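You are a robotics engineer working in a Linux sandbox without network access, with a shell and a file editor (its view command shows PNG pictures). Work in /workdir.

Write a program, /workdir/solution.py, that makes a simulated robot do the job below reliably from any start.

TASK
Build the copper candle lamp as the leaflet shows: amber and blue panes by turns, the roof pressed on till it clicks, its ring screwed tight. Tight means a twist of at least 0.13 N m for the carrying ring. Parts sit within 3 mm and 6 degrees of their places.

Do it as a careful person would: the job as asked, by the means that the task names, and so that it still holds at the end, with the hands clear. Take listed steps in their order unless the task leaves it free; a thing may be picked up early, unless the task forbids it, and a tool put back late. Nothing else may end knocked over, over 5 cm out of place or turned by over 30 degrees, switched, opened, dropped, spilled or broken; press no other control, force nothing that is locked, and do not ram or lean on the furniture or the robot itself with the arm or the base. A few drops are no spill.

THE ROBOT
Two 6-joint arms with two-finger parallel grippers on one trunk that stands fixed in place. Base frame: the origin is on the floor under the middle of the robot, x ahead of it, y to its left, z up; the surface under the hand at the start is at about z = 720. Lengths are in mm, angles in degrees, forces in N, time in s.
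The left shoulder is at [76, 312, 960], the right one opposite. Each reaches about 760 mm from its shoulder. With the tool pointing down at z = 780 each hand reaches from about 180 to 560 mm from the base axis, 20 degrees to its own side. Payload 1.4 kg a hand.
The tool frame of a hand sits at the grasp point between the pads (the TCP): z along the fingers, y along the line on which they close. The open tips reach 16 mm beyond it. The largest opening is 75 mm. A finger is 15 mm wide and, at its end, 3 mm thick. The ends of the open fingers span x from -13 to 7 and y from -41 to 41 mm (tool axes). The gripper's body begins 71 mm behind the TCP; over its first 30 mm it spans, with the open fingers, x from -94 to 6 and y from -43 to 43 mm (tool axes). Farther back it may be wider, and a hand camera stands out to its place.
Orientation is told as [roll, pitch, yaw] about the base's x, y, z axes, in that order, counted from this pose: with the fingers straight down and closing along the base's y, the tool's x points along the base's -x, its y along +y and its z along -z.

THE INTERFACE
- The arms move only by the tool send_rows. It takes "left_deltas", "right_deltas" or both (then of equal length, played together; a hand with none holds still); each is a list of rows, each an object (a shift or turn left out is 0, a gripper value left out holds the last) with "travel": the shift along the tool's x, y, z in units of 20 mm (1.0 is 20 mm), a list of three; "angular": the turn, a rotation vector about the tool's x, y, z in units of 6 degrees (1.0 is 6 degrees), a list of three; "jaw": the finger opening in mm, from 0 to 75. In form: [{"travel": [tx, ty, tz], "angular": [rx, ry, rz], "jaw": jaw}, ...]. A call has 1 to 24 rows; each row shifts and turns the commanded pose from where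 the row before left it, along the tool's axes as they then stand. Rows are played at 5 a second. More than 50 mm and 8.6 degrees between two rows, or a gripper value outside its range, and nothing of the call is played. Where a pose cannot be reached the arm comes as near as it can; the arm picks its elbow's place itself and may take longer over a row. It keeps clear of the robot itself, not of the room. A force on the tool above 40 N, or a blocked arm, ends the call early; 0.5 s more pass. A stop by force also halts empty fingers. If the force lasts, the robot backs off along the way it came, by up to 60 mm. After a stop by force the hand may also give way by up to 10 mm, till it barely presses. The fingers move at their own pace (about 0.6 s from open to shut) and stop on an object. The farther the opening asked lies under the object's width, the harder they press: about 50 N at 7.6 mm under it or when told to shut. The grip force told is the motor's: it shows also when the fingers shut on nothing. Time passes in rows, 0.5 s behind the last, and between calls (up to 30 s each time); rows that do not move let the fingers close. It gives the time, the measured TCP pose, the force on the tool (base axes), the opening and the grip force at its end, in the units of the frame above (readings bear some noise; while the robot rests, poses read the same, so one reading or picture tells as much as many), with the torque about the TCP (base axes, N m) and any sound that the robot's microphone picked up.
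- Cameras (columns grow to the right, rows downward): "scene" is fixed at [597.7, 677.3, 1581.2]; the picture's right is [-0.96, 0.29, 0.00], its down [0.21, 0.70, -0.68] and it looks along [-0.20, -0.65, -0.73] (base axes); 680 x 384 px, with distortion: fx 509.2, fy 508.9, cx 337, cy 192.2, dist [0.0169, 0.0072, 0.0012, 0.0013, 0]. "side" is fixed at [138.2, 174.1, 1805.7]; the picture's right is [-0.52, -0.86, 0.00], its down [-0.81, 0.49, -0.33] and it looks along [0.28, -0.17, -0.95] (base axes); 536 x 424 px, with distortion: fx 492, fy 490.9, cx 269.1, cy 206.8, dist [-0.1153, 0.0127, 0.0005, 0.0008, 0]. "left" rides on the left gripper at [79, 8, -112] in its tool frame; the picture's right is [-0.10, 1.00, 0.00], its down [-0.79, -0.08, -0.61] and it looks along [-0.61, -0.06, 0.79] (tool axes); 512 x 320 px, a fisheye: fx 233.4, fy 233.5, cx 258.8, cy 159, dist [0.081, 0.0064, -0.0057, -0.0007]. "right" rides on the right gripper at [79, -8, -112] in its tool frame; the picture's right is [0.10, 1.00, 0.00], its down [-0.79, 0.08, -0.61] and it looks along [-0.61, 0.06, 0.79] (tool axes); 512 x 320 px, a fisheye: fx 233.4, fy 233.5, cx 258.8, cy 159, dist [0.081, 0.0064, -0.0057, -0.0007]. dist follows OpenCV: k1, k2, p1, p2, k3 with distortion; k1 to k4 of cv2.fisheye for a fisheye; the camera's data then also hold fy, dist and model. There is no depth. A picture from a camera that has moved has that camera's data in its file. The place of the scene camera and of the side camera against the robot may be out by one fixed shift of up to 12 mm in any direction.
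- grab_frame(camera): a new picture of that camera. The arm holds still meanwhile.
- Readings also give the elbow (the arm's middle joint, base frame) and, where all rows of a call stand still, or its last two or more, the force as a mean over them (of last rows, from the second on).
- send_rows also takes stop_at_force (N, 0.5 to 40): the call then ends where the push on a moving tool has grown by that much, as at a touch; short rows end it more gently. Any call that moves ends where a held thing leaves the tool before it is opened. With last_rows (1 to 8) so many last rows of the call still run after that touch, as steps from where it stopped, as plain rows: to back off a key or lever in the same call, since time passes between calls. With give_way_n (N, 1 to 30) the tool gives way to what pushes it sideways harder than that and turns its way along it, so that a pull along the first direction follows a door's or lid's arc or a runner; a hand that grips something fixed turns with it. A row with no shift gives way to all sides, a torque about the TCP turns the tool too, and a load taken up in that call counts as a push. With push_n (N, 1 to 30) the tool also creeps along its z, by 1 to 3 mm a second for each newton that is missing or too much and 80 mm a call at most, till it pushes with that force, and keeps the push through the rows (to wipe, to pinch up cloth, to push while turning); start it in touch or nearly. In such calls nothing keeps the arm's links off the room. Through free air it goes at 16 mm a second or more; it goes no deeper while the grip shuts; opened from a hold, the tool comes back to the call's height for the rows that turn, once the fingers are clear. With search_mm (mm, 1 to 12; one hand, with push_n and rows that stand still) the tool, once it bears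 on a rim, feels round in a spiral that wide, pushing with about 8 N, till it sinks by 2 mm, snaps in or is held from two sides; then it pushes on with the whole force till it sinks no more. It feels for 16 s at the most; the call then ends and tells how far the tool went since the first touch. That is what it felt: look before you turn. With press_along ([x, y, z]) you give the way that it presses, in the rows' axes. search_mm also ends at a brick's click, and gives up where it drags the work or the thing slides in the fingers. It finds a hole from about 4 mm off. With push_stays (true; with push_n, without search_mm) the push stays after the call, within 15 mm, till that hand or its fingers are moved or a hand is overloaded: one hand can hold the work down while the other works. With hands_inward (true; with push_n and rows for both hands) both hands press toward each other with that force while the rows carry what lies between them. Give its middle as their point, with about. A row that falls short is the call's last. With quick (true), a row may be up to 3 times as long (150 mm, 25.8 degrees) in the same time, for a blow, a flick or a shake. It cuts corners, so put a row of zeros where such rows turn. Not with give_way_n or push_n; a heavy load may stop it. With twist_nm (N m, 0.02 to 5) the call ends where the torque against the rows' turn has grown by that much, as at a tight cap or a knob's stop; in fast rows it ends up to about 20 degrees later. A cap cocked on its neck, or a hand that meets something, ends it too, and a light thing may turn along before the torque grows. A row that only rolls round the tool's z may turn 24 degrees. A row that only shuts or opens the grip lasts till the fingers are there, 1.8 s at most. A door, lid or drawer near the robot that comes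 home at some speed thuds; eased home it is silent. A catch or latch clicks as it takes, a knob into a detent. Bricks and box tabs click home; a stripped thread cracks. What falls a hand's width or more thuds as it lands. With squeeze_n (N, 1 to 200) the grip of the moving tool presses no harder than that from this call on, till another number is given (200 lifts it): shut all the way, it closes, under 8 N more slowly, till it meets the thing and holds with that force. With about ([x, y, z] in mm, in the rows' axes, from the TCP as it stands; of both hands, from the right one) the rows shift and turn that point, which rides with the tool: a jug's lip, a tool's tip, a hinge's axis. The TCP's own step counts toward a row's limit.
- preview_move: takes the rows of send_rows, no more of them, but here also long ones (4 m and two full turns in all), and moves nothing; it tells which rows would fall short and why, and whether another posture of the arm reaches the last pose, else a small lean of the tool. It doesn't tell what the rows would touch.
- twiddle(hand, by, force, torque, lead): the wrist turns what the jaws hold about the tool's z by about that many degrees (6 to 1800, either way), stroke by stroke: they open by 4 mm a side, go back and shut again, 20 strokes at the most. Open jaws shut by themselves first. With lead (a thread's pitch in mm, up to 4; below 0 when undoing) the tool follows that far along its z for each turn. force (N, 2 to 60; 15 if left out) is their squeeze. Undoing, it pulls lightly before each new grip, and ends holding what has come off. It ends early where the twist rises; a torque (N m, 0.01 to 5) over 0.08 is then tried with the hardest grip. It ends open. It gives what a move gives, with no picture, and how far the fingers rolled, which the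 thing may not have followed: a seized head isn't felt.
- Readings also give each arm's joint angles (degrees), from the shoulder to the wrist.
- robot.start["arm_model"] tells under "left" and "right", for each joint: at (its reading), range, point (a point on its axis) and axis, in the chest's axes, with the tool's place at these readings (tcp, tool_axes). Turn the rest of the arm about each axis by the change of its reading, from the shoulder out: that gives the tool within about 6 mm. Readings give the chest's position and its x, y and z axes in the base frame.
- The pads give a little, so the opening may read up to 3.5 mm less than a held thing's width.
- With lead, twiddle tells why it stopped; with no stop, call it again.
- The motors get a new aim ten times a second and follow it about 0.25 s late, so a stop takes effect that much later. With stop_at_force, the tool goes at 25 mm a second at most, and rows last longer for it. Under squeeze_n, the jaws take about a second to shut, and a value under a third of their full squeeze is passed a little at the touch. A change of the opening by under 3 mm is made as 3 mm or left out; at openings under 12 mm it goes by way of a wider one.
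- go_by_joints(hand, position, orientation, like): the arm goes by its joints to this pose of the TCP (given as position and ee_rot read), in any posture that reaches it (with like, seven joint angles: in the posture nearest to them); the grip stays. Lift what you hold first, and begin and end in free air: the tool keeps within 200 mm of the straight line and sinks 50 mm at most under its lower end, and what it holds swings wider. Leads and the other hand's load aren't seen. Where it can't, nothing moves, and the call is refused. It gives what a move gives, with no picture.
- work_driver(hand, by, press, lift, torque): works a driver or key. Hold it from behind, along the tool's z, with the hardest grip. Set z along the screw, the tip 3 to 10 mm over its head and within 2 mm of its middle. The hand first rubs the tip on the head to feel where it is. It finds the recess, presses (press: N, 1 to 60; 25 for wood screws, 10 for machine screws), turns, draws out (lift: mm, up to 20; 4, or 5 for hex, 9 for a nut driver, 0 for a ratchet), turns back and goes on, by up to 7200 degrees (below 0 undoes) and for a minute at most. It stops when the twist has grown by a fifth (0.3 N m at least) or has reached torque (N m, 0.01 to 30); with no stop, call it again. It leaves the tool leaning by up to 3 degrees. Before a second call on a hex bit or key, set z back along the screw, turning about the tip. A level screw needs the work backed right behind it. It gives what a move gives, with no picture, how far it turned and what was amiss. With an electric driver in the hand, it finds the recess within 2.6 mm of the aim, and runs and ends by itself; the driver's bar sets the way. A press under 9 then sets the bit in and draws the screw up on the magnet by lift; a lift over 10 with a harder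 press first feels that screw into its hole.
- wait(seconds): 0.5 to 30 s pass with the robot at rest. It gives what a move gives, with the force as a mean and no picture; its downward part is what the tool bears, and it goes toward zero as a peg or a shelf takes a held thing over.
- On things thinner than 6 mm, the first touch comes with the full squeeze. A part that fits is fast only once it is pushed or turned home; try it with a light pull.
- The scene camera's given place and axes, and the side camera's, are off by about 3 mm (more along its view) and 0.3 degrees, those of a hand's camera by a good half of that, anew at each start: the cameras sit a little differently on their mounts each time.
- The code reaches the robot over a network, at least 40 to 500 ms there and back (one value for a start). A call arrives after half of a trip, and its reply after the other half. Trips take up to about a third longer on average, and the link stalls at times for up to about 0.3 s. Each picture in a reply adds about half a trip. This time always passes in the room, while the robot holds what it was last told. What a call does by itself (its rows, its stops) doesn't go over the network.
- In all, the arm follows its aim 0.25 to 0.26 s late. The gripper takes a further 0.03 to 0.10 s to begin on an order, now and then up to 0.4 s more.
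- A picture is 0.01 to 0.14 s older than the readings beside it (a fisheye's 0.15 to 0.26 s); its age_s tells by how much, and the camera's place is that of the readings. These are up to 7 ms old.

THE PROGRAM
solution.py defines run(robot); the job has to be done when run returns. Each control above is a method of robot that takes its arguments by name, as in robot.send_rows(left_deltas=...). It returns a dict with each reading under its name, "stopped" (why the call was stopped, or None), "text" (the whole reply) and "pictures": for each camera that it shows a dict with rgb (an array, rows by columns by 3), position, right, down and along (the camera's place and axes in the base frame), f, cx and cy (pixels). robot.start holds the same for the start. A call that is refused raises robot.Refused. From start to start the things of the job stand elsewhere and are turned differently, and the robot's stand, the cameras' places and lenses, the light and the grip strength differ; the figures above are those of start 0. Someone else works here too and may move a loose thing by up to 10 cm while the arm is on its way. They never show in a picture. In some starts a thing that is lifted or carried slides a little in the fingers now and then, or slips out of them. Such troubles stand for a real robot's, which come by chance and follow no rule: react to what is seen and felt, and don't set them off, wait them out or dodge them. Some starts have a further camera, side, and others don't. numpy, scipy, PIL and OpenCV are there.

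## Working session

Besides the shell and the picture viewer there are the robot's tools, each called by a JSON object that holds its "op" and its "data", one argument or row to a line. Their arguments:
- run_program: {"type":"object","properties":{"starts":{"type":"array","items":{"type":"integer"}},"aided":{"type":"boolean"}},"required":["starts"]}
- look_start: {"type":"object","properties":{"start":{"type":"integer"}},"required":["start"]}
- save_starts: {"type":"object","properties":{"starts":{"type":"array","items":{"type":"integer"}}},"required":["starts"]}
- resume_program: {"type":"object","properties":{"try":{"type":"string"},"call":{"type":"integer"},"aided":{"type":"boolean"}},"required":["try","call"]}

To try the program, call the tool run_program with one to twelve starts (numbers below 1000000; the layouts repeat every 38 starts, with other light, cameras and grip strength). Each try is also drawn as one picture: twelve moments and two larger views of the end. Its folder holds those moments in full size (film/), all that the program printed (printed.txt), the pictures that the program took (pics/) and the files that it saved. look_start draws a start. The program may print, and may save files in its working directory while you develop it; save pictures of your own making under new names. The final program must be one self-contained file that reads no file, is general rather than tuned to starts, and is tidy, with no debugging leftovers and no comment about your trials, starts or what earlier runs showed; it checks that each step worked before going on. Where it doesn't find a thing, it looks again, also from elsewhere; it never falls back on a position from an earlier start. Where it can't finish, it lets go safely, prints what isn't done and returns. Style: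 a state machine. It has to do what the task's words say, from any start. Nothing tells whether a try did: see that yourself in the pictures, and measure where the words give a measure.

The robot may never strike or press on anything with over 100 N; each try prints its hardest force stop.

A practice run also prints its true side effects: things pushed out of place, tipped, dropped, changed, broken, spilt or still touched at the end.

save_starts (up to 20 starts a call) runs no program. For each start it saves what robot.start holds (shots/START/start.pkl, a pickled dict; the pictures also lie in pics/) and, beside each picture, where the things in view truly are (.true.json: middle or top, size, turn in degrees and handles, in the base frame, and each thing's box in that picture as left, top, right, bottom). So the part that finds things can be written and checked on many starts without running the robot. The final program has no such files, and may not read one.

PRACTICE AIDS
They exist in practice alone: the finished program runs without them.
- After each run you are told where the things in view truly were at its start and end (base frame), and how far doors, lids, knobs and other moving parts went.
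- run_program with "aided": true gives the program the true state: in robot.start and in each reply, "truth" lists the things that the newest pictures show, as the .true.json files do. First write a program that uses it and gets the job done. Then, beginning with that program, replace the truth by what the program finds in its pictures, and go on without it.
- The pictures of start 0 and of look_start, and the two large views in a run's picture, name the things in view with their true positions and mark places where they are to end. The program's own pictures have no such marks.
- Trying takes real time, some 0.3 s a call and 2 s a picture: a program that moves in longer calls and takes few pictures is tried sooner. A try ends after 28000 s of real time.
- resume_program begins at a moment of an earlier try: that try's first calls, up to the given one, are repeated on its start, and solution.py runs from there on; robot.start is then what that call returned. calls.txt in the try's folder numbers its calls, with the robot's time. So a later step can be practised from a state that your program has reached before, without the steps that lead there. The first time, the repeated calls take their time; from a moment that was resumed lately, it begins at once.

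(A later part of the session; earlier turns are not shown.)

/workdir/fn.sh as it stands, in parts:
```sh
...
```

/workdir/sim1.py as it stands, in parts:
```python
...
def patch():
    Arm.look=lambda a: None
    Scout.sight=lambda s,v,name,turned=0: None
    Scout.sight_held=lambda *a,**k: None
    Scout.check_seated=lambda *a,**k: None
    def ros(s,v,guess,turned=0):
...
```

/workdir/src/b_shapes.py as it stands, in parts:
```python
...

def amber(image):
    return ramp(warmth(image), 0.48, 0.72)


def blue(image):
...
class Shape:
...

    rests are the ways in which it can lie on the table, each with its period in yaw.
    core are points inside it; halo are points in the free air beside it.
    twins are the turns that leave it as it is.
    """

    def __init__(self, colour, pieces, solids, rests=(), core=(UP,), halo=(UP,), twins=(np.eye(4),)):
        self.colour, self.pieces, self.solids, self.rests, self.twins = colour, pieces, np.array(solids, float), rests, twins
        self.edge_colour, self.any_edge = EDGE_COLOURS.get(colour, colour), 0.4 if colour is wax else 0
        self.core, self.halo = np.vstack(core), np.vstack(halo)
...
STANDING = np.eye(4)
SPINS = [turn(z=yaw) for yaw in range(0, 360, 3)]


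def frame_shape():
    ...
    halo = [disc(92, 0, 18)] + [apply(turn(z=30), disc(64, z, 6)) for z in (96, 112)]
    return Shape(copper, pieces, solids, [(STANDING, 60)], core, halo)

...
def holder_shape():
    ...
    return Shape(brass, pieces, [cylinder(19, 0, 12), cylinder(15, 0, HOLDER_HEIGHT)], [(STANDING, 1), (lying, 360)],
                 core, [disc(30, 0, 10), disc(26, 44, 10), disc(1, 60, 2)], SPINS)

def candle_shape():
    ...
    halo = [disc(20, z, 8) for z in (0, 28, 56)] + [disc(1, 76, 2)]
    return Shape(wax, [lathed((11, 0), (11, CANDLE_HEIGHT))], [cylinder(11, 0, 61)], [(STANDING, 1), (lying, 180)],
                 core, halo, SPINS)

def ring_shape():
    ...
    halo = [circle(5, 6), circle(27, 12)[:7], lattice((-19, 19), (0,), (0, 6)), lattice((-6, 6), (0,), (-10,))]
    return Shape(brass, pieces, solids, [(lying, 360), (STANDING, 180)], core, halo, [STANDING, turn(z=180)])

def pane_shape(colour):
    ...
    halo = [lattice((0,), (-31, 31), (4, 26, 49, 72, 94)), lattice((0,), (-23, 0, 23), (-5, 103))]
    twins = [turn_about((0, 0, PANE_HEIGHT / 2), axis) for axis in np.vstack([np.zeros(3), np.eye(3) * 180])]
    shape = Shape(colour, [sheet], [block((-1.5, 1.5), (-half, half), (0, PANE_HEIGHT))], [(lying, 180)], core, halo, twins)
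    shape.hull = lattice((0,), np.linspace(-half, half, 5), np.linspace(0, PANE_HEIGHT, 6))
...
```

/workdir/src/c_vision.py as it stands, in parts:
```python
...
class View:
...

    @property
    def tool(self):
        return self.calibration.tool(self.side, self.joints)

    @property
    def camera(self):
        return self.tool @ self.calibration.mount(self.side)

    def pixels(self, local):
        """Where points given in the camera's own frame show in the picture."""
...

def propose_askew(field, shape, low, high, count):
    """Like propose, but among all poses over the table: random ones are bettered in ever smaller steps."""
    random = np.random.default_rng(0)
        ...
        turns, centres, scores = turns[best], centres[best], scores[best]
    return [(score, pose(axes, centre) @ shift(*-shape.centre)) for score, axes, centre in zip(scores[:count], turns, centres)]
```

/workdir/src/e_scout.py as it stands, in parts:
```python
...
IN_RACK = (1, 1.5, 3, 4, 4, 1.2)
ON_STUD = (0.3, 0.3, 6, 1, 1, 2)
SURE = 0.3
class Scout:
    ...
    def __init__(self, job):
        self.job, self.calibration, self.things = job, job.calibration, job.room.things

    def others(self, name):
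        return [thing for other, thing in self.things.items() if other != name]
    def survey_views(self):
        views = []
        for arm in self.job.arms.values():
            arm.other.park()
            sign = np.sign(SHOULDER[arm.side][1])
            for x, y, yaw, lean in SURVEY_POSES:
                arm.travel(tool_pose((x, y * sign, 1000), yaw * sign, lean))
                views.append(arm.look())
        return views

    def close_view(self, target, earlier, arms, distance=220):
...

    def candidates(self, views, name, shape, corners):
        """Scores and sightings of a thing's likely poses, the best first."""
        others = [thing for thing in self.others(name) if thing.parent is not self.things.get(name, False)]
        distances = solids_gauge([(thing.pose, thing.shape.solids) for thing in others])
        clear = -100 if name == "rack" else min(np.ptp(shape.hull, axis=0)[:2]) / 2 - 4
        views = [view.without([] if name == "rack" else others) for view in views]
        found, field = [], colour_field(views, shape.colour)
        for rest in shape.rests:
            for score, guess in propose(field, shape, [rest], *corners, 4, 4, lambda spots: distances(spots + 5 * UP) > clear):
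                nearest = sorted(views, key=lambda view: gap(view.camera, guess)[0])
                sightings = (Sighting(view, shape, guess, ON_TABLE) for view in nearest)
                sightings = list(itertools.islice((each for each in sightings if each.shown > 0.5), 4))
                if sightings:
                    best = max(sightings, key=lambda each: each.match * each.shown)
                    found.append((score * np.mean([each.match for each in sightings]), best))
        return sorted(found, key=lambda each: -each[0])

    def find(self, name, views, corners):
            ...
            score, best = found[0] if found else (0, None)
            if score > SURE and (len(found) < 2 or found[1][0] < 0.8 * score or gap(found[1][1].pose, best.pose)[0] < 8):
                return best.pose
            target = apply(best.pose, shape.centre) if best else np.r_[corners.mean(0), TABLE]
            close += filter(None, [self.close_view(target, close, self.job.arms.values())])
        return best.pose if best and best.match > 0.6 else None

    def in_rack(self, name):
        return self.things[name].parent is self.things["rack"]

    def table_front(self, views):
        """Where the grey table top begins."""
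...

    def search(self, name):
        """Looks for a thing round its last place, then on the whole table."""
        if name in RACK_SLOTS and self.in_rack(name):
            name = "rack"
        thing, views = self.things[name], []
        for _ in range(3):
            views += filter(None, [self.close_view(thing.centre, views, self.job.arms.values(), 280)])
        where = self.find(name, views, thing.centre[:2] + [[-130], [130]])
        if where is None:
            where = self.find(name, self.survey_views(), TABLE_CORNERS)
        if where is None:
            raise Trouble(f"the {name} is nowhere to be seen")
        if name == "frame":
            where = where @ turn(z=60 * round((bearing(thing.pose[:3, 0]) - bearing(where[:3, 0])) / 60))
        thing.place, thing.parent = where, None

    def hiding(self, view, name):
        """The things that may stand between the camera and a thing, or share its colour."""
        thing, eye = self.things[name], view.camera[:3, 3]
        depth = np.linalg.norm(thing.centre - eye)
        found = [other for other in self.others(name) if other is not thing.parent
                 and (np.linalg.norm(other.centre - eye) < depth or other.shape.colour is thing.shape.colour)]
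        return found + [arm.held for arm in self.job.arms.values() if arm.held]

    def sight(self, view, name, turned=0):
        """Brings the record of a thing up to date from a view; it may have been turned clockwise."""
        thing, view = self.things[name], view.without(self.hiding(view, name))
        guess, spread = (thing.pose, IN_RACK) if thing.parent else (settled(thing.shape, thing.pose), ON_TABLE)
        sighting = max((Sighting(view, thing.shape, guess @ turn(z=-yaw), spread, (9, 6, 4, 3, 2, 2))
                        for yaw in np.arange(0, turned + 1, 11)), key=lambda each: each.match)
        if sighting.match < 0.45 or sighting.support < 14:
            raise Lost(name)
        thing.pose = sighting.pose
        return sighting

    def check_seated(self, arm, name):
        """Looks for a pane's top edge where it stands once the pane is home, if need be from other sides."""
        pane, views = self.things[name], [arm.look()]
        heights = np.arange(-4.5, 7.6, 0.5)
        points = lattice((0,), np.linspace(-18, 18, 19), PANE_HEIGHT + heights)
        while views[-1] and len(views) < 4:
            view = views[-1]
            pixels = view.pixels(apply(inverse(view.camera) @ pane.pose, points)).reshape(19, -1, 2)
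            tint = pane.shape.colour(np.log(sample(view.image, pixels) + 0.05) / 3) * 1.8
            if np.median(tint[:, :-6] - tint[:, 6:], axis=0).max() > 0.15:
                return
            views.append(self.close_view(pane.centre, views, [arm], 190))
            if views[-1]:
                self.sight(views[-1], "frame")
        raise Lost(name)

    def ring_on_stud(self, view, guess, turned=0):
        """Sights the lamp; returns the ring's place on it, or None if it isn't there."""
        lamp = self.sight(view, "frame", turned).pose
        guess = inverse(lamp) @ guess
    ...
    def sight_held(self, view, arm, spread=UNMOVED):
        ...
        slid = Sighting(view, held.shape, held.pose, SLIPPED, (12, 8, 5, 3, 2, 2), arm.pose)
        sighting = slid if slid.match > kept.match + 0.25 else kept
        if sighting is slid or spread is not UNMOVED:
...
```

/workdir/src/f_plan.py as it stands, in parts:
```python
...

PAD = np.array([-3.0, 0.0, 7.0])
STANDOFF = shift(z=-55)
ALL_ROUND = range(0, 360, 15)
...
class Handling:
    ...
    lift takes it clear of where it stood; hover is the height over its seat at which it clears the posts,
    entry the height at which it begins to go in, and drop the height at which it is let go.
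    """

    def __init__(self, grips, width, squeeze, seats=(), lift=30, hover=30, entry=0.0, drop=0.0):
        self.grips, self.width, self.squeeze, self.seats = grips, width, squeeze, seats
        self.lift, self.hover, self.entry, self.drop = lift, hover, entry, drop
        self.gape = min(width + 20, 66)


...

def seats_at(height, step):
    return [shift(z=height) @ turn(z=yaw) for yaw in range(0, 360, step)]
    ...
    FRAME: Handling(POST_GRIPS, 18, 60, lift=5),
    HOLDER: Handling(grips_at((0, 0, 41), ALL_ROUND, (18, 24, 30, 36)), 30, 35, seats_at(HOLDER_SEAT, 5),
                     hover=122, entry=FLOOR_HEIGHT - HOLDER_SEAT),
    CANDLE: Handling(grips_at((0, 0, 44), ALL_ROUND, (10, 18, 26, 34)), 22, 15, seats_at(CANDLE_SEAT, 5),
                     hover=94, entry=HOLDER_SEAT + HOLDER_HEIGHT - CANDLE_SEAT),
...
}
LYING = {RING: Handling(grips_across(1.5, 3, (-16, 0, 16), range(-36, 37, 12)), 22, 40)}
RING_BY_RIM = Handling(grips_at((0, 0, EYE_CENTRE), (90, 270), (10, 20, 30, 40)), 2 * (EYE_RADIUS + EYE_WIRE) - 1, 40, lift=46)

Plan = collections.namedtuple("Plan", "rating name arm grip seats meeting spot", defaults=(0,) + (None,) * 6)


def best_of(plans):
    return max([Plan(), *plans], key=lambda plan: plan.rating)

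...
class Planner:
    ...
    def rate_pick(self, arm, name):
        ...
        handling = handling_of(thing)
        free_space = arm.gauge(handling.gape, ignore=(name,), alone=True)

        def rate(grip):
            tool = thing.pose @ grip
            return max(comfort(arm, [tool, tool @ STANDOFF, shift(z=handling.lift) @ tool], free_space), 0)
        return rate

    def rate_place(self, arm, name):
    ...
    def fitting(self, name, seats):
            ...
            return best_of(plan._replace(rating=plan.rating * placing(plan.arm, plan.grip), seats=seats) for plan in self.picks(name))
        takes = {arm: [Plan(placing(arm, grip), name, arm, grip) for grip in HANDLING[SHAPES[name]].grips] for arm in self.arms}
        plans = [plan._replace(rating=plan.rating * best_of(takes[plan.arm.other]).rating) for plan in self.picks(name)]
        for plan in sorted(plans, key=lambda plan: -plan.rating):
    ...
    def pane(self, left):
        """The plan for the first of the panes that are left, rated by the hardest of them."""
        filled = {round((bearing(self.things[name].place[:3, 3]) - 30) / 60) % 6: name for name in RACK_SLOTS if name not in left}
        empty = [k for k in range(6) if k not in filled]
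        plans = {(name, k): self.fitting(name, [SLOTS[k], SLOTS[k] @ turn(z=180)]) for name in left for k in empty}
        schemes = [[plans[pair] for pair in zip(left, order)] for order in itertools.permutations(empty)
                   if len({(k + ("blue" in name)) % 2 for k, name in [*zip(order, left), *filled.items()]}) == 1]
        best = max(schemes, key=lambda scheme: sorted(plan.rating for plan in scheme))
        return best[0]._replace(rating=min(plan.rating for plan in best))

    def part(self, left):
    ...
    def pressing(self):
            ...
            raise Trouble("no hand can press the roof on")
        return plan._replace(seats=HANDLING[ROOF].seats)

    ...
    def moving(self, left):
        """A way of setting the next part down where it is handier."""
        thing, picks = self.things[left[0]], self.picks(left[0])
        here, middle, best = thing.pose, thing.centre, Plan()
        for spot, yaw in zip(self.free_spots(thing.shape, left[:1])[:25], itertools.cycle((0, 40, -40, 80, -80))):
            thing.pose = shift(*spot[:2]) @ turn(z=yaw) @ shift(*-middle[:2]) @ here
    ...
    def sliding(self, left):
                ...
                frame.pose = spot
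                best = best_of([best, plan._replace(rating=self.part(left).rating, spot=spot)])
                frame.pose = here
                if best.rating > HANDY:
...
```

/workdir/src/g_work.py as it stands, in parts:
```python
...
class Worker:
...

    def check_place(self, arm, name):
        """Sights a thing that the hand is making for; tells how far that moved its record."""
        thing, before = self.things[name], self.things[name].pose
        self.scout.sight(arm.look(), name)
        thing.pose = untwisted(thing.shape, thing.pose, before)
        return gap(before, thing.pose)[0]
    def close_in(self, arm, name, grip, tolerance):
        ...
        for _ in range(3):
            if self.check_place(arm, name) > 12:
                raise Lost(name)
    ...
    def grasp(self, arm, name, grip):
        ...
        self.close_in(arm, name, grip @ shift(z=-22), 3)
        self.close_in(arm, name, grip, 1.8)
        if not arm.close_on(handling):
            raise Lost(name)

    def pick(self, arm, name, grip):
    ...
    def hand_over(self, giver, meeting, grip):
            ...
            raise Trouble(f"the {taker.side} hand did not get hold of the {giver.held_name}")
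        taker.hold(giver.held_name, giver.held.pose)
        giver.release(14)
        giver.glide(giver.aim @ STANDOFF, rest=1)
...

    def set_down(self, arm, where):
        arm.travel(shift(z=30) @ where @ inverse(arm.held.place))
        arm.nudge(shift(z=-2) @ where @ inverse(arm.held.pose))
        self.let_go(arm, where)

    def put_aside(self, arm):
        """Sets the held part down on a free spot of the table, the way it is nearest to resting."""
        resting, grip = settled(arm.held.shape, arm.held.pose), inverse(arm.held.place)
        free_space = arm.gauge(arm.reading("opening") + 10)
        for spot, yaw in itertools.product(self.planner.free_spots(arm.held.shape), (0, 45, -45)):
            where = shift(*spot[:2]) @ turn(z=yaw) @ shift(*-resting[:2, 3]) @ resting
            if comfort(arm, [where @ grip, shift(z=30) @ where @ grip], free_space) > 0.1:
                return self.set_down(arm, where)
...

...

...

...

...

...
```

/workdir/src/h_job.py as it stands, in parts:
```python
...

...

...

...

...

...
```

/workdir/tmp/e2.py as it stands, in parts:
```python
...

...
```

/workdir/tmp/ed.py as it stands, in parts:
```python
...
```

```bash
cd /workdir/tmp && cat > e1.py <<'EOF'
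from ed import sub
sub('b_shapes.py',
'''def amber(image):
    return ramp(warmth(image), 0.48, 0.72)
''','''def amber(image):
    yellow = warmth(image[..., [1, 1, 2]])
    return ramp(warmth(image), 0.48, 0.72) * ramp(yellow / np.maximum(warmth(image), 0.1), 0.49, 0.58)
''',
'''    core are points inside it; halo are points in the free air beside it.
    twins are the turns that leave it as it is.
''','''    core are points inside it; halo are points in the free air beside it.
''',
'''rests=(), core=(UP,), halo=(UP,), twins=(np.eye(4),)):
        self.colour, self.pieces, self.solids, self.rests, self.twins = colour, pieces, np.array(solids, float), rests, twins
''','''rests=(), core=(UP,), halo=(UP,)):
        self.colour, self.pieces, self.solids, self.rests = colour, pieces, np.array(solids, float), rests
''',
'''SPINS = [turn(z=yaw) for yaw in range(0, 360, 3)]
''','''PANE_FLIP = turn_about((0, 0, PANE_HEIGHT / 2), (180, 0, 0))
''',
'''disc(1, 60, 2)], SPINS)''','''disc(1, 60, 2)])''',
'''[(STANDING, 1), (lying, 180)],
                 core, halo, SPINS)''','''[(STANDING, 1), (lying, 180)], core, halo)''',
'''core, halo, [STANDING, turn(z=180)])''','''core, halo)''',
'''    twins = [turn_about((0, 0, PANE_HEIGHT / 2), axis) for axis in np.vstack([np.zeros(3), np.eye(3) * 180])]
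''','',
'''[(lying, 180)], core, halo, twins)''','''[(lying, 180)], core, halo)''')
sub('c_vision.py',
'''def propose_askew(field, shape, low, high, count):
    """Like propose, but among all poses over the table: random ones are bettered in ever smaller steps."""''',
'''def propose_askew(field, shape, low, high):
    """Like propose, but the best of all poses over the table: random ones are bettered in ever smaller steps."""''',
'''    return [(score, pose(axes, centre) @ shift(*-shape.centre)) for score, axes, centre in zip(scores[:count], turns, centres)]
''','''    return scores[0], pose(turns[0], centres[0]) @ shift(*-shape.centre)
''')
sub('d_motion.py',
'''    @property
    def lying(self):
        return tilt(self.pose) > 45
''','''    @property
    def askew(self):
        """A pane that stands in no slot may have come to rest in any way."""
        return self.shape in PANE.values() and self.parent is None

    @property
    def lying(self):
        return self.askew or tilt(self.pose) > 45
''')
sub('e_scout.py',
'''ON_STUD = (0.3''','''ASKEW = (1.5, 1.5, 1.5, 3, 3, 3)
ON_STUD = (0.3''',
'''        self.job, self.calibration, self.things = job, job.calibration, job.room.things
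''','''        self.job, self.calibration, self.things = job, job.calibration, job.room.things
        self.detours = itertools.cycle(((0, 0, 0), (35, 30, 15), (-15, -35, -20)))
''',
'''        views = []
        for arm in self.job.arms.values():
            arm.other.park()
            sign = np.sign(SHOULDER[arm.side][1])
            for x, y, yaw, lean in SURVEY_POSES:
                arm.travel(tool_pose((x, y * sign, 1000), yaw * sign, lean))
                views.append(arm.look())
        return views
''','''        """Views of the whole table, from other places each time."""
        views, detour = [], (*next(self.detours), 0)
        for arm in self.job.arms.values():
            arm.other.park()
            sign, free_space = np.sign(SHOULDER[arm.side][1]), arm.gauge(load=arm.held)
            for x, y, yaw, lean in np.add(SURVEY_POSES, detour):
                tool = tool_pose((x, y * sign, 1000), yaw * sign, lean)
                if arm.margin(tool) > 0 and free_space(arm.joints_for(tool)) > 10:
                    arm.travel(tool)
                    views.append(arm.look())
        return views
''',
'''    def candidates(self, views, name, shape, corners):
        """Scores and sightings of a thing's likely poses, the best first."""
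        others = [thing for thing in self.others(name) if thing.parent is not self.things.get(name, False)]
        distances = solids_gauge([(thing.pose, thing.shape.solids) for thing in others])
        clear = -100 if name == "rack" else min(np.ptp(shape.hull, axis=0)[:2]) / 2 - 4
        views = [view.without([] if name == "rack" else others) for view in views]
        found, field = [], colour_field(views, shape.colour)
        for rest in shape.rests:
            for score, guess in propose(field, shape, [rest], *corners, 4, 4, lambda spots: distances(spots + 5 * UP) > clear):
                nearest = sorted(views, key=lambda view: gap(view.camera, guess)[0])
                sightings = (Sighting(view, shape, guess, ON_TABLE) for view in nearest)
                sightings = list(itertools.islice((each for each in sightings if each.shown > 0.5), 4))
                if sightings:
                    best = max(sightings, key=lambda each: each.match * each.shown)
                    found.append((score * np.mean([each.match for each in sightings]), best))
        return sorted(found, key=lambda each: -each[0])
''','''    def guesses(self, name, shape, field, corners, others):
        """Scores, poses and spreads that are worth trying for a thing."""
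        if name in RACK_SLOTS:
            slots = [(1.0, self.things["rack"].pose @ slot, IN_RACK) for slot in self.free_slots(name)]
            return slots + [(*propose_askew(field, shape, *corners), ASKEW)]
        distances = solids_gauge([(thing.pose, thing.shape.solids) for thing in others])
        clear = -100 if name == "rack" else min(np.ptp(shape.hull, axis=0)[:2]) / 2 - 4
        return [(*each, ON_TABLE) for rest in shape.rests
                for each in propose(field, shape, [rest], *corners, 4, 4, lambda spots: distances(spots + 5 * UP) > clear)]

    def candidates(self, views, name, shape, corners):
        """Scores and sightings of a thing's likely poses, the best first."""
        others = [thing for thing in self.others(name) if thing.parent is not self.things.get(name, False)]
        hiding = [thing for thing in others if name != "rack" and not (name in RACK_SLOTS and thing.shape is RACK)]
        views, found = [view.without(hiding) for view in views], []
        for score, guess, spread in self.guesses(name, shape, colour_field(views, shape.colour), corners, others):
            nearest = sorted(views, key=lambda view: gap(view.camera, guess)[0])
            sightings = (Sighting(view, shape, guess, spread) for view in nearest)
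            sightings = list(itertools.islice((each for each in sightings if each.shown > 0.4), 4))
            if sightings:
                best = max(sightings, key=lambda each: each.match * each.shown)
                found.append((score * np.mean([each.match for each in sightings]), best))
        return sorted(found, key=lambda each: -each[0])
''',
'''            if score > SURE and (len(found) < 2 or found[1][0] < 0.8 * score or gap(found[1][1].pose, best.pose)[0] < 8):
                return best.pose
            target = apply(best.pose, shape.centre) if best else np.r_[corners.mean(0), TABLE]
''','''            target = apply(best.pose, shape.centre) if best else np.r_[corners.mean(0), TABLE]
            rivals = [other for other, each in found if np.linalg.norm(apply(each.pose, shape.centre) - target) > 8
                      or abs(each.pose[:3, 2] @ best.pose[:3, 2]) < 0.9]
            if score > SURE and max(rivals, default=0) < 0.8 * score:
                return best.pose
''',
'''    def table_front(self''','''    def free_slots(self, name):
        """The rack's slots in which no other pane stands."""
        taken = [thing.place for thing in self.others(name) if thing.parent is self.things["rack"]]
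        return [slot for slot in RACK_SLOTS.values() if all(gap(slot, place)[0] > 20 for place in taken)]

    def table_front(self''',
'''    def search(self, name):
        """Looks for a thing round its last place, then on the whole table."""
        if name in RACK_SLOTS and self.in_rack(name):
            name = "rack"
        thing, views = self.things[name], []
        for _ in range(3):
            views += filter(None, [self.close_view(thing.centre, views, self.job.arms.values(), 280)])
        where = self.find(name, views, thing.centre[:2] + [[-130], [130]])
        if where is None:
            where = self.find(name, self.survey_views(), TABLE_CORNERS)
        if where is None:
            raise Trouble(f"the {name} is nowhere to be seen")
        if name == "frame":
            where = where @ turn(z=60 * round((bearing(thing.pose[:3, 0]) - bearing(where[:3, 0])) / 60))
        thing.place, thing.parent = where, None
''','''    def search(self, name):
        """Looks for a thing round its last place, then on the whole table."""
        thing, views = self.things[name], []
        if thing.parent is self.things["frame"] and self.mounted(name):
            return
        if self.in_rack(name):
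            before = thing.pose
            self.search("rack")
            if gap(before, thing.pose)[0] > 8:
                return
        for _ in range(3):
            views += filter(None, [self.close_view(thing.centre, views, self.job.arms.values(), 280)])
        where = self.find(name, views, thing.centre[:2] + [[-130], [130]])
        if where is None:
            where = self.find(name, self.survey_views(), TABLE_CORNERS)
        if where is None:
            raise Trouble(f"the {name} is nowhere to be seen")
        if name == "frame":
            where = where @ turn(z=60 * round((bearing(thing.pose[:3, 0]) - bearing(where[:3, 0])) / 60))
        thing.place, thing.parent = where, None
        for slot in self.free_slots(name) if name in RACK_SLOTS else ():
            if gap(self.things["rack"].pose @ slot, where)[0] < 6 and tilt(where) < 10:
                thing.place, thing.parent = slot, self.things["rack"]

    def mounted(self, name):
        """Looks from several sides whether the ring or a pane sits on the lamp after all."""
        thing, views = self.things[name], []
        for _ in range(3):
            view = self.close_view(thing.centre, views, self.job.arms.values(), 200)
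            if view is None:
                break
            views.append(view)
            if self.sight_ring(view) if name == "ring" else self.sight(view, "frame") and self.shows_seated(view, thing):
                return True
        return False
''',
'''        found = [other for other in self.others(name) if other is not thing.parent
''','''        found = [other for other in self.others(name) if other is not thing.parent and not (thing.askew and other.shape is RACK)
''',
'''    def sight(self, view, name, turned=0):
        """Brings the record of a thing up to date from a view; it may have been turned clockwise."""
        thing, view = self.things[name], view.without(self.hiding(view, name))
        guess, spread = (thing.pose, IN_RACK) if thing.parent else (settled(thing.shape, thing.pose), ON_TABLE)
        sighting = max((Sighting(view, thing.shape, guess @ turn(z=-yaw), spread, (9, 6, 4, 3, 2, 2))
                        for yaw in np.arange(0, turned + 1, 11)), key=lambda each: each.match)
        if sighting.match < 0.45 or sighting.support < 14:
            raise Lost(name)
        thing.pose = sighting.pose
        return sighting

    def check_seated(self, arm, name):
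        """Looks for a pane's top edge where it stands once the pane is home, if need be from other sides."""
        pane, views = self.things[name], [arm.look()]
        heights = np.arange(-4.5, 7.6, 0.5)
        points = lattice((0,), np.linspace(-18, 18, 19), PANE_HEIGHT + heights)
        while views[-1] and len(views) < 4:
            view = views[-1]
            pixels = view.pixels(apply(inverse(view.camera) @ pane.pose, points)).reshape(19, -1, 2)
            tint = pane.shape.colour(np.log(sample(view.image, pixels) + 0.05) / 3) * 1.8
            if np.median(tint[:, :-6] - tint[:, 6:], axis=0).max() > 0.15:
                return
            views.append(self.close_view(pane.centre, views, [arm], 190))
            if views[-1]:
                self.sight(views[-1], "frame")
        raise Lost(name)

    def ring_on_stud(self, view, guess, turned=0):
        """Sights the lamp; returns the ring's place on it, or None if it isn't there."""
''','''    def sight(self, view, name, turned=0, again=False):
        """Brings the record of a thing up to date from a view; it may have been turned clockwise.

        A thing that is looked at again keeps its record if too little of it shows.
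        """
        thing, view = self.things[name], view.without(self.hiding(view, name))
        spread = IN_RACK if thing.parent else ASKEW if thing.askew else ON_TABLE
        guess = settled(thing.shape, thing.pose) if spread is ON_TABLE else thing.pose
        sighting = max((Sighting(view, thing.shape, guess @ turn(z=-yaw), spread, (9, 6, 4, 3, 2, 2))
                        for yaw in np.arange(0, turned + 1, 11)), key=lambda each: each.match)
        if sighting.match > 0.45 and sighting.support > 14:
            thing.pose = sighting.pose
        elif not (again and (sighting.match > 0.2 or sighting.shown < 0.2)):
            raise Lost(name)
        return sighting

    @staticmethod
    def shows_seated(view, pane):
        """Whether a pane's top edge shows where it stands once the pane is home."""
        points = lattice((0,), np.linspace(-18, 18, 19), PANE_HEIGHT + np.arange(-4.5, 7.6, 0.5))
        pixels = view.pixels(apply(inverse(view.camera) @ pane.pose, points)).reshape(19, -1, 2)
        tint = pane.shape.edge_colour(np.log(sample(view.image, pixels) + 0.05) / 3) * 1.8
        return np.median(tint[:, :-6] - tint[:, 6:], axis=0).max() > 0.15

    def sight_ring(self, view, turned=0):
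        """Brings the record of the ring on its stud up to date; tells whether it is there."""
        place = self.ring_on_stud(view, self.things["ring"].pose, turned)
        if place is not None:
            self.things["ring"].place = place
        return place is not None

    def ring_on_stud(self, view, guess, turned=0):
        """Sights the lamp; returns the ring's place on it, or None if it isn't there."""
''',
'''slid.match > kept.match + 0.25 else''','''slid.match > max(kept.match + 0.25, 0.68) else''')
EOF
python3 e1.py; cd ..; . ./fn.sh; r 031_start5 325 372 "" 170
```

```text
[327]   see held ring 0.53/0.78 ('grip', array([20. ,  1.3, 14.9]), 'tilt 109.4') 
[329]   see held ring 0.57/0.78 ('grip', array([18.6, -1.3, 16.4]), 'tilt 109.3') 
[331]   see held ring 0.73/0.78 ('grip', array([18.9, -1.1, 17.1]), 'tilt 109.1') 
[333]   jaws left 0 -> 5.5 N 34.1
[334]   jaws right 35 -> 35.2 N 0.0
[336]   see held ring 0.87/0.73 ('grip', array([ 4.9,  5. , 13.1]), 'tilt 108.7') 
[336] STATE put_in ['ring'] ring right 0.68 meet=True spot=None t=571
[341]   see held ring 0.71/0.43 ('grip', array([ 2.5,  2.1, 17.2]), 'tilt 0.9') 
[341]   see frame 0.89/0.68 [328.8 -0.9 721.3 yaw 45.1 tilt 0.3] [333.0, 0.0, 780.0] y-75.0 t0
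[342]   see frame 0.92/0.41 [328.4 -0.3 722.0 yaw 45.9 tilt 0.4] [333.0, 0.0, 780.0] y-75.0 t0
[344]   see held ring 0.90/0.52 ('grip', array([ 2. , -0.3, 15.9]), 'tilt 0.6') 
[344]   see frame 0.92/0.43 [328.1 -1.1 722.4 yaw 45.8 tilt 0.3] [333.0, 0.0, 780.0] y-75.0 t0
[344]   rel [-1.9 1.5 211.7 yaw -70.1 tilt 0.9] F [1.4, -1.9, 0.6] lag [-2.4 -0.2  1.4] true [-3.  0.] z213.0 t0 ft0
[346]   see held ring 0.77/0.54 ('grip', array([ 2. , -0.3, 15.9]), 'tilt 0.7') 
[346]   see frame 0.91/0.45 [327.7 -0.9 721.9 yaw 45.9 tilt 0.4] [333.0, 0.0, 780.0] y-75.0 t0
[346]   rel [0.2 -1.4 213.7 yaw -69.9 tilt 1.1] F [-2.0, 1.9, -2.1] lag [-1.2 -0.7  2.7] true [ 0. -1.] z215.0 t1 ft0
[347]   see held ring 0.83/0.45 ('grip', array([ 1.3, -0.9, 15.7]), 'tilt 0.4') 
[347]   see frame 0.89/0.56 [329.3 -0.5 720.9 yaw 45.3 tilt 0.2] [333.0, 0.0, 780.0] y-75.0 t0
[348]   see frame 0.90/0.45 [327.6 -1.0 721.9 yaw 45.9 tilt 0.4] [333.0, 0.0, 780.0] y-75.0 t0
[350]   see held ring 0.78/0.52 ('grip', array([ 2.4, -0.2, 15.1]), 'tilt 1.7') 
[350]   see frame 0.93/0.43 [328.5 -1.3 721.5 yaw 45.9 tilt 0.3] [333.0, 0.0, 780.0] y-75.0 t0
[350]   rel [-1.5 1.6 205.0 yaw -70.1 tilt 1.9] F [0.4, 0.2, 0.7] lag [-1.8  0.8  2.8] true [-3.  0.] z206.0 t1 ft0
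[352]   see held ring 0.72/0.54 ('grip', array([ 2.4, -0.2, 15.1]), 'tilt 0.6') 
[352]   see frame 0.94/0.43 [327.6 -1.2 721.8 yaw 45.8 tilt 0.3] [333.0, 0.0, 780.0] y-75.0 t0
[352]   rel [-0.6 -1.2 204.0 yaw -69.8 tilt 0.9] F [-1.1, 1.2, -1.9] lag [-1.4 -0.8  2.1] true [ 0. -1.] z205.0 t1 ft0
[354]   see held ring 0.65/0.52 ('grip', array([ 2.4, -0.2, 15.1]), 'tilt 0.4') 
[354]   see frame 0.94/0.43 [328.1 -1.5 721.7 yaw 45.7 tilt 0.3] [333.0, 0.0, 780.0] y-75.0 t0
[354]   rel [0.6 0.2 205.2 yaw -69.7 tilt 0.6] F [-0.7, 0.8, -1.6] lag [-0.8 -0.1  2.4] true [1. 0.] z205.0 t2 ft0
[355]   press (4,) {'rows': 8} [-3.9, 4.2, 3.9] None []
[356]   see frame 0.94/0.43 [328.6 -1.3 720.9 yaw 45.9 tilt 0.2] [333.0, 0.0, 780.0] y-75.0 t0
[358]   twist (90, 5) gone 89.6 [-3.8, 2.3, 2.8] [0.05, -0.04, 0.07]
[359]   jaws left 26 -> 25.5 N 0.1
[361]   see frame 0.84/0.35 [328.5 -1.1 721.2 yaw 45.3 tilt 0.2] [333.0, 0.0, 780.0] y-75.0 t0
[361] Setback: the ring is not where it was
[361] STATE recover ['ring'] ring right 0.68 meet=True spot=None t=613
[363]   jaws left 38 -> 37.5 N 0.0
[365]   jaws right 47 -> 47.2 N 0.1
[371] cand ring 3 [(0.08, 0.3, 227, -132, 0), (0.08, 0.26, 237, -75, 0), (0.07, 0.24, 231, -34, 0)]
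```

```bash
cd /workdir/tmp && cat > e2.py <<'EOF'
from ed import sub
sub('f_plan.py',
'''    entry the height at which it begins to go in, and drop the height at which it is let go.
    """

    def __init__(self, grips, width, squeeze, seats=(), lift=30, hover=30, entry=0.0, drop=0.0):
        self.grips, self.width, self.squeeze, self.seats = grips, width, squeeze, seats
        self.lift, self.hover, self.entry, self.drop = lift, hover, entry, drop
''','''    entry the height at which it begins to go in, and drop the height at which it is let go.
    dip is how much farther the fingers feel their way before they shut.
    """

    def __init__(self, grips, width, squeeze, seats=(), lift=30, hover=30, entry=0.0, drop=0.0, dip=0.0):
        self.grips, self.width, self.squeeze, self.seats = grips, width, squeeze, seats
        self.lift, self.hover, self.entry, self.drop, self.dip = lift, hover, entry, drop, dip
''',
'''def seats_at(''','''def grips_over_face(heights, leans):
    """Grips that bring the fingertips to a pane's two edges, just clear of either face."""
    return [shift(z=height) @ turn(z=face) @ turn(y=90) @ tool_pose((0, 0, 3 + abs(lean) / 8), yaw, lean) @ shift(*-TIP)
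            for height, face, yaw, lean in itertools.product(heights, (0, 180), (0, 180), leans)]


def seats_at(''',
'''PAD = np.array([-3.0, 0.0, 7.0])
''','''PAD, TIP = np.array([-3.0, 0.0, 7.0]), np.array([-1.0, 0.0, 16.0])
''',
'''LYING = {RING: Handling(grips_across(1.5, 3, (-16, 0, 16), range(-36, 37, 12)), 22, 40)}
''','''LYING = {
    HOLDER: Handling(grips_across(3, 0, (-16, 0, 16), range(-36, 37, 12)), 38, 35),
    CANDLE: Handling(grips_across(12, 3, (-16, 0, 16), range(-36, 37, 12)), 22, 15),
    RING: Handling(grips_across(1.5, 3, (-16, 0, 16), range(-36, 37, 12)), 22, 40),
    **{shape: Handling(grips_over_face((19, 34, 49, 64, 79), range(-30, 46, 15)), PANE_WIDTH, 18, lift=45, dip=9)
       for shape in PANE.values()},
}
''',
'''ALL_ROUND, (18, 24, 30, 36)), 30, 35''','''ALL_ROUND, (-12, 3, 18, 24, 30, 36, 46)), 30, 35''',
'''ALL_ROUND, (10, 18, 26, 34)), 22, 15''','''ALL_ROUND, (-14, -2, 10, 18, 26, 34, 44)), 22, 15''',
'''        free_space = arm.gauge(handling.gape, ignore=(name,), alone=True)

        def rate(grip):
            tool = thing.pose @ grip
            return max(comfort(arm, [tool, tool @ STANDOFF, shift(z=handling.lift) @ tool], free_space), 0)
        return rate
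''','''        free_space, when_shut = (arm.gauge(opening, ignore=(name,), alone=True) for opening in (handling.gape, handling.width - 4))

        def rate(grip):
            tool = thing.pose @ grip
            rating = comfort(arm, [tool, tool @ STANDOFF, shift(z=handling.lift) @ tool], free_space)
            return rating if rating > 0 and when_shut(arm.joints_for(tool)) > 0 else 0
        return rate
''',
'''        takes = {arm: [Plan(placing(arm, grip), name, arm, grip) for grip in HANDLING[SHAPES[name]].grips] for arm in self.arms}
''','''        ends = (STANDING, PANE_FLIP) if name in RACK_SLOTS else (STANDING,)
        takes = {arm: [Plan(placing(arm, grip), name, arm, end @ grip) for grip in HANDLING[SHAPES[name]].grips for end in ends]
                 for arm in self.arms}
''',
'''        """The plan for the first of the panes that are left, rated by the hardest of them."""
        filled = {round((bearing(self.things[name].place[:3, 3]) - 30) / 60) % 6: name for name in RACK_SLOTS if name not in left}
        empty = [k for k in range(6) if k not in filled]
        plans = {(name, k): self.fitting(name, [SLOTS[k], SLOTS[k] @ turn(z=180)]) for name in left for k in empty}
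        schemes = [[plans[pair] for pair in zip(left, order)] for order in itertools.permutations(empty)
                   if len({(k + ("blue" in name)) % 2 for k, name in [*zip(order, left), *filled.items()]}) == 1]
        best = max(schemes, key=lambda scheme: sorted(plan.rating for plan in scheme))
        return best[0]._replace(rating=min(plan.rating for plan in best))
''','''        """The plan for the handiest pane of the colour that is due, rated by the hardest of all that are left."""
        filled = {round((bearing(self.things[name].place[:3, 3]) - 30) / 60) % 6: name for name in RACK_SLOTS if name not in left}
        orders = [list(zip(left, order)) for order in itertools.permutations(set(range(6)) - set(filled))
                  if len({(k + ("blue" in name)) % 2 for k, name in [*zip(order, left), *filled.items()]}) == 1]
        plans = {(name, k): self.fitting(name, [SLOTS[k], SLOTS[k] @ turn(z=180)]) for name, k in set().union(*orders)}
        best = max(([plans[pair] for pair in order] for order in orders), key=lambda scheme: sorted(plan.rating for plan in scheme))
        due = best_of(plan for plan in best if SHAPES.get(plan.name) is SHAPES[left[0]])
        return due._replace(rating=min(plan.rating for plan in best))
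''',
'''        return plan._replace(seats=HANDLING[ROOF].seats)''','''        return plan._replace(name="roof", seats=HANDLING[ROOF].seats)''',
'''        thing, picks = self.things[left[0]], self.picks(left[0])
        here, middle, best = thing.pose, thing.centre, Plan()
''','''        if left[0] in RACK_SLOTS:
            return Plan()
        thing, picks = self.things[left[0]], self.picks(left[0])
        here, middle, best = thing.pose, thing.centre, Plan()
''',
'''                best = best_of([best, plan._replace(rating=self.part(left).rating, spot=spot)])
''','''                rating = self.part(left).rating or 0.04 * (left[0] not in RACK_SLOTS and bool(self.picks(left[0])))
                best = best_of([best, plan._replace(rating=rating, spot=spot)])
''')
sub('g_work.py',
'''    def check_place(self, arm, name):''','''    def check_place(self, arm, name, again=False):''',
'''        self.scout.sight(arm.look(), name)
        thing.pose = untwisted''','''        self.scout.sight(arm.look(), name, again=again)
        thing.pose = untwisted''',
'''            if self.check_place(arm, name) > 12:''','''            if self.check_place(arm, name, again=True) > 12:''',
'''        self.close_in(arm, name, grip, 1.8)
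''','''        self.close_in(arm, name, grip, 1.8)
        if handling.dip:
            arm.glide(arm.aim @ shift(z=handling.dip), speed=20, rest=1)
''',
'''        taker.hold(giver.held_name, giver.held.pose)
''','''        where = giver.held.pose
        taker.hold(giver.held_name, where if where[:3, 2] @ taker.pose[:3, 2] < 0 else where @ PANE_FLIP)
''',
'''    def set_down(self, arm, where):
        arm.travel(shift(z=30) @ where @ inverse(arm.held.place))
        arm.nudge(shift(z=-2) @ where @ inverse(arm.held.pose))
        self.let_go(arm, where)

    def put_aside(self, arm):
        """Sets the held part down on a free spot of the table, the way it is nearest to resting."""
        resting, grip = settled(arm.held.shape, arm.held.pose), inverse(arm.held.place)
        free_space = arm.gauge(arm.reading("opening") + 10)
        for spot, yaw in itertools.product(self.planner.free_spots(arm.held.shape), (0, 45, -45)):
            where = shift(*spot[:2]) @ turn(z=yaw) @ shift(*-resting[:2, 3]) @ resting
            if comfort(arm, [where @ grip, shift(z=30) @ where @ grip], free_space) > 0.1:
                return self.set_down(arm, where)
        raise Trouble(f"there is no place for the {arm.held_name}")
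''','''    def set_down(self, arm, where):
        arm.travel(shift(z=30) @ where @ inverse(arm.held.place))
        arm.nudge(shift(z=-2) @ where @ inverse(arm.held.pose))
        self.let_go(arm, where)

    def put_aside(self, arm):
        """Sets the held part down on a free spot of the table, the way it is nearest to resting, or a pane in the rack."""
        name, resting, grip = arm.held_name, settled(arm.held.shape, arm.held.pose), inverse(arm.held.place)
        free_space = arm.gauge(arm.reading("opening") + 10)
        places = [shift(*spot[:2]) @ turn(z=yaw) @ shift(*-apply(resting, arm.held.shape.centre)[:2]) @ resting
                  for spot in self.planner.free_spots(arm.held.shape) for yaw in (0, 45, -45)]
        if name in RACK_SLOTS:
            places += [self.things["rack"].pose @ slot @ turn(z=yaw) for slot in self.scout.free_slots(name) for yaw in (0, 180)]
        for where in places:
            if comfort(arm, [where @ grip, shift(z=30) @ where @ grip], free_space) > 0.05:
                self.set_down(arm, where)
                return name
        raise Trouble(f"there is no place for the {name}")
''',
'''    def watch(self, arm, part=True, frame=True):''','''    def watch(self, arm, part=True, frame=True, again=True):''',
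'''            self.scout.sight(view, "frame")

    def offset''','''            self.scout.sight(view, "frame", again=again)

    def offset''',
'''        handling = HANDLING[arm.held.shape]
        self.watch(arm)
''','''        handling = HANDLING[arm.held.shape]
        self.watch(arm, again=False)
''',
'''            if self.offset(arm, seat)[2] < 3:''','''            if self.offset(arm, seat)[2] < handling.entry / 2:''',
'''        name, handling = arm.held_name, HANDLING[arm.held.shape]
        self.watch(arm)
''','''        name, handling = arm.held_name, HANDLING[arm.held.shape]
        self.watch(arm, again=False)
''',
'''        self.scout.check_seated(arm, name)
''','''        if not self.scout.shows_seated(arm.look(), self.things[name]):
            raise Lost(name)
''',
'''(35, 45, 55))
        self.watch(arm)
''','''(35, 45, 55))
        self.watch(arm, again=False)
''',
'''        place = self.scout.ring_on_stud(arm.look(), self.things["ring"].pose, turned)
        if place is None:
            raise Lost("ring")
        self.things["ring"].place = place
''','''        if not self.scout.sight_ring(arm.look(), turned):
            raise Lost("ring")
''')
sub('h_job.py',
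'''                self.setbacks += 1
''','''                self.setbacks += 1
                for arm in self.arms.values():
                    arm.mishaps += [] if arm.parked else [arm.aim]
''',
'''            for way, state in ((self.planner.sliding, self.slide_frame), (self.planner.moving, self.move_part)):
                plan = way(self.left)
                if plan.rating > 1.5 * self.plan.rating + 0.02:
                    self.plan, self.moves = plan, self.moves + 1
                    return state
''','''            plan = self.planner.sliding(self.left)
            plan = best_of([plan, self.planner.moving(self.left)]) if plan.rating < HANDY / 2 else plan
            if plan.rating > 1.5 * self.plan.rating + 0.02:
                self.plan = plan
                return self.slide_frame if plan.name == "frame" else self.move_part
''',
'''self.plan.grip, self.plan.spot)
''','''self.plan.grip, self.plan.spot)
        self.moves += 1
''',
'''        self.worker.set_down(self.plan.arm, self.plan.spot)
''','''        self.worker.set_down(self.plan.arm, self.plan.spot)
        self.moves += 1
''',
'''        self.left.pop(0)
        self.setbacks = self.moves = 0
        return self.choose
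''','''        self.left.remove(self.plan.name)
        self.note_progress()
        return self.choose

    def note_progress(self):
        self.setbacks = self.moves = 0
        for arm in self.arms.values():
            arm.mishaps.clear()
''',
'''        return self.withdraw if self.tight else self.screw
''','''        self.note_progress()
        return self.withdraw if self.tight else self.screw
''',
'''        if "ring" in self.things:
            mounted = self.things["ring"].parent is self.things["frame"]
            self.left = [] if mounted else self.left or ["ring"]
        arm = self.holding
        if arm and (isinstance(self.trouble, Awkward) or self.plan.seats is None):
            self.worker.put_aside(arm)
''','''        mounted = {name for name, thing in self.things.items() if thing.parent is self.things["frame"]}
        if self.left and self.plan.name in mounted & set(self.left):
            return self.next_part
        self.left = self.left or ([] if "ring" in mounted else ["ring"])
        arm = self.holding
        if arm and (isinstance(self.trouble, Awkward) or self.plan.seats is None):
            self.scout.search(self.worker.put_aside(arm))
''')
EOF
python3 e2.py; cd ..; ./build.sh; sed -i 's/    Scout.check_seated=lambda \*a,\*\*k: None/    Scout.shows_seated=staticmethod(lambda *a,**k: True)/; s/Scout.sight=lambda s,v,name,turned=0: None/Scout.sight=lambda s,v,name,turned=0,again=False: None/' sim1.py
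cat > t48.py <<'EOF'
from proxy import *
import sys,time
L.print=lambda *a: None
ims=[]; known={}
def outline(v,shape,T,c,r=110):
    im=raw(v)
    for p in shape.pieces:
        h=cv2.convexHull(v.pixels(apply(inverse(v.camera)@T,p)).astype(np.float32)); cv2.polylines(im,[np.round(h*8).astype(np.int32)],True,(0,255,0),1,cv2.LINE_AA,3)
    return cv2.getRectSubPix(im,(2*r,2*r),tuple(map(float,v.pixels(apply(inverse(v.camera),c)))))
for f in sorted(glob.glob('runs/033*/snap_drop*.pkl'),key=lambda f:(f.split('/')[1],int(f.split('drop')[1][:-4]))):
    job,(name,views,truth)=restore(f); run=f.split('/')[1]
    for (r,k),T in known.items():
        if r==run: job.things[k]=Thing(SHAPES[k],T)
    ts=truth[NAMES.get(name,name.rsplit(' ',1)[0])]; th=job.things[name]; t0=time.time()
    found=job.scout.candidates(views,name,th.shape,th.centre[:2]+np.array([[-130],[130]]))
    if not found: print(run,name,'none'); continue
    T=found[0][1].pose; known[run,name]=T; c=apply(T,th.shape.centre)
    t=min(ts,key=lambda t:np.linalg.norm(t['centre']-c)); th.place=T; th.parent=None
    for slot in job.scout.free_slots(name) if name in RACK_SLOTS else ():
        if gap(job.things['rack'].pose@slot,T)[0]<6 and tilt(T)<10: th.place,th.parent=slot,job.things['rack']
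    t1=time.time(); seats=[SLOTS[k]@turn(z=y) for k in range(6) for y in (0,180)] if name in RACK_SLOTS else HANDLING[th.shape].seats
    p=job.planner.fitting(name,seats)
    print(run[4:],name,len(views),np.round([s for s,_ in found[:3]],2),'m%.2f'%found[0][1].match,c.round(),'tilt %.0f'%min(tilt(T),180-tilt(T)),'slot' if th.parent else '','| true',(t['centre']-c).round(),t['tilt'],'|',len(job.planner.picks(name)),plantext(p)[len(name):-10],'%.0fs %.0fs'%(t1-t0,time.time()-t1),flush=True)
    if 'pane' in name: ims+=[outline(v,th.shape,T,c) for v in views[:2]]
mont(ims,'tmp/m.png',8,0.9)
EOF
python3 t48.py
```

```text
start0 candle 5 [0.53 0.09 0.07] m0.86 [361. 104. 747.] tilt 0  | true [ 7. -8.  3.] 0 | 148  left 1.00 meet=False 0s 2s
start0 holder 5 [0.61 0.1  0.09] m0.90 [ 382. -222.  735.] tilt 84  | true [ 1. -3.  2.] 96 | 6  right 0.37 meet=True 0s 4s
start0 amber pane 1 5 [0.59 0.53] m0.75 [594. 205. 792.] tilt 5  | true [ 3. -9.  1.] 0 | 2  left 0.46 meet=True 2s 1s
start0 blue pane 2 5 [0.69 0.6 ] m0.90 [544. 225. 791.] tilt 1  | true [ 8. -9.  2.] 0 | 4  left 0.57 meet=True 2s 1s
start0 amber pane 3 5 [0.29 0.21] m0.35 [501. 244. 773.] tilt 0 slot | true [ 45. -27. -24.] 86 | 5  left 0.53 meet=False 2s 0s
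start0 blue pane 1 5 [0.82 0.62] m0.90 [561. 120. 773.] tilt 3  | true [ 5. -3.  4.] 0 | 1  left 0.29 meet=True 1s 1s
start20 candle 5 [0.4  0.06 0.05] m0.80 [403. -21. 749.] tilt 0  | true [ 2. -2.  1.] 0 | 107  left 0.97 meet=False 0s 1s
start20 holder 5 [0.04 0.04 0.03] m0.27 [ 286. -102.  737.] tilt 84  | true [-103.  -82. -720.] 96 | 12  right 0.36 meet=True 0s 4s
start20 amber pane 1 5 [0.83 0.59] m0.85 [497. 307. 778.] tilt 0 slot | true [ 7. -6. -1.] 0 | 4  left 0.53 meet=False 1s 0s
start20 blue pane 2 5 [0.53 0.42] m0.87 [469. 300. 777.] tilt 25  | true [13. -3.  6.] 34 | 7  left 0.46 meet=True 1s 1s
start20 amber pane 3 5 [0.55 0.51] m0.84 [400. 279. 787.] tilt 9  | true [ 8. -2. -4.] 9 | 6  right 0.28 meet=True 2s 6s
start20 blue pane 1 5 [0.88 0.22 0.  ] m0.94 [562. 233. 733.] tilt 73  | true [ 7. -5.  3.] 107 | 3  left 0.44 meet=True 1s 1s
start6 candle 5 [0.5  0.08 0.07] m0.79 [286. 294. 749.] tilt 0  | true [-1. -2.  1.] 0 | 58  left 0.92 meet=False 0s 1s
start6 holder 5 [0.57 0.11 0.11] m0.92 [456. 178. 735.] tilt 84  | true [-1.  0.  2.] 96 | 5  left 0.35 meet=True 0s 3s
start6 amber pane 1 5 [0.62 0.14] m0.94 [559. 360. 737.] tilt 72  | true [-0. -2. -1.] 107 | 2  left 0.42 meet=True 1s 2s
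start6 blue pane 2 5 [0.71 0.44 0.16] m0.90 [462. 384. 785.] tilt 11  | true [-2. -2. -1.] 10 | 1  left 0.51 meet=True 1s 2s
start6 amber pane 3 5 [0.66 0.55 0.06] m0.89 [411. 386. 777.] tilt 1 slot | true [-2. -2. -0.] 0 | 5  left 0.61 meet=False 2s 0s
start6 blue pane 1 5 [0.84 0.17 0.06] m0.93 [519. 279. 743.] tilt 67  | true [-1.  0.  0.] 113 | 6  left 0.59 meet=True 2s 2s
start9 candle 5 [0.35 0.08 0.07] m0.89 [318. 119. 750.] tilt 0  | true [ 4. -7.  0.] 0 | 136  left 0.99 meet=False 0s 1s
start9 holder 5 [0.57 0.13 0.09] m0.88 [ 410. -113.  738.] tilt 84  | true [-0. -2. -1.] 96 | 26  right 0.39 meet=True 0s 3s
start9 amber pane 1 5 [0.27 0.1 ] m0.28 [582. 343. 776.] tilt 0 slot | true [ 57. -19. -40.] 107 | 2  left 0.53 meet=False 2s 0s
start9 blue pane 2 5 [0.65 0.28] m0.78 [579. 347. 755.] tilt 78  | true [  8. -10.  -3.] 83 | 2  left 0.29 meet=True 1s 1s
start9 amber pane 3 5 [0.27 0.19 0.03] m0.50 [529. 364. 737.] tilt 72  | true [ 10. -14.  12.] 85 | 4  left 0.34 meet=True 1s 1s
start9 blue pane 1 5 [0.89 0.33 0.  ] m0.95 [612. 237. 734.] tilt 73  | true [ 4. -8.  2.] 106 | 1  left 0.22 meet=True 1s 1s
```

```bash
cd /workdir && (timeout 560 python3 sim1.py 12 17 > tmp/s1.txt 2>&1 &  timeout 560 python3 sim1.py 24 5 > tmp/s2.txt 2>&1; wait); cut -c1-420 tmp/s1.txt tmp/s2.txt; cp lamp.py solution.py
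```

```text
12  hrL0.37 !Setback: no hand can put the candle in !Setback: no hand can put the candle in !Setback: no hand can put the candle in !Setback: no hand can put the candle in !Setback: no hand can put the candle in !Setback: no hand can put the candle in !Setback: no hand can put the candle in !Not done: the candle is not put in; the amber pane 1 is not put in; the amber pane 2 is not put in; the amber pane 3 is not put
17  SLIDE:feR0.04 SLIDE:feR0.04 SLIDE:feR0.04 !Setback: no hand can put the holder in !Setback: no hand can put the holder in !Setback: no hand can put the holder in !Setback: no hand can put the holder in !Setback: no hand can put the holder in !Setback: no hand can put the holder in !Setback: no hand can put the holder in !Not done: the holder is not put in; the candle is not put in; the amber pane 1 is not put in;
24  hrR0.49 ceL1.00 SLIDE:feR0.45 a2L0.45 a3L0.45 a1L0.45 b1L0.47 b2L0.47 b3L0.47 rfR1.00 !pressL10 rgR0.65* !Setback: the left arm can't reach along its line !The lamp is built. strokes 13 rows 1904 24s
5  hrR0.49 ceR0.99 SLIDE:feR0.47 a2L0.47 a1L0.47 a3L0.47 b1L0.47 b3R0.47 b2L0.47 rfR0.99 !pressL10 rgR0.66* !The lamp is built. strokes 12 rows 1882 27s
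```

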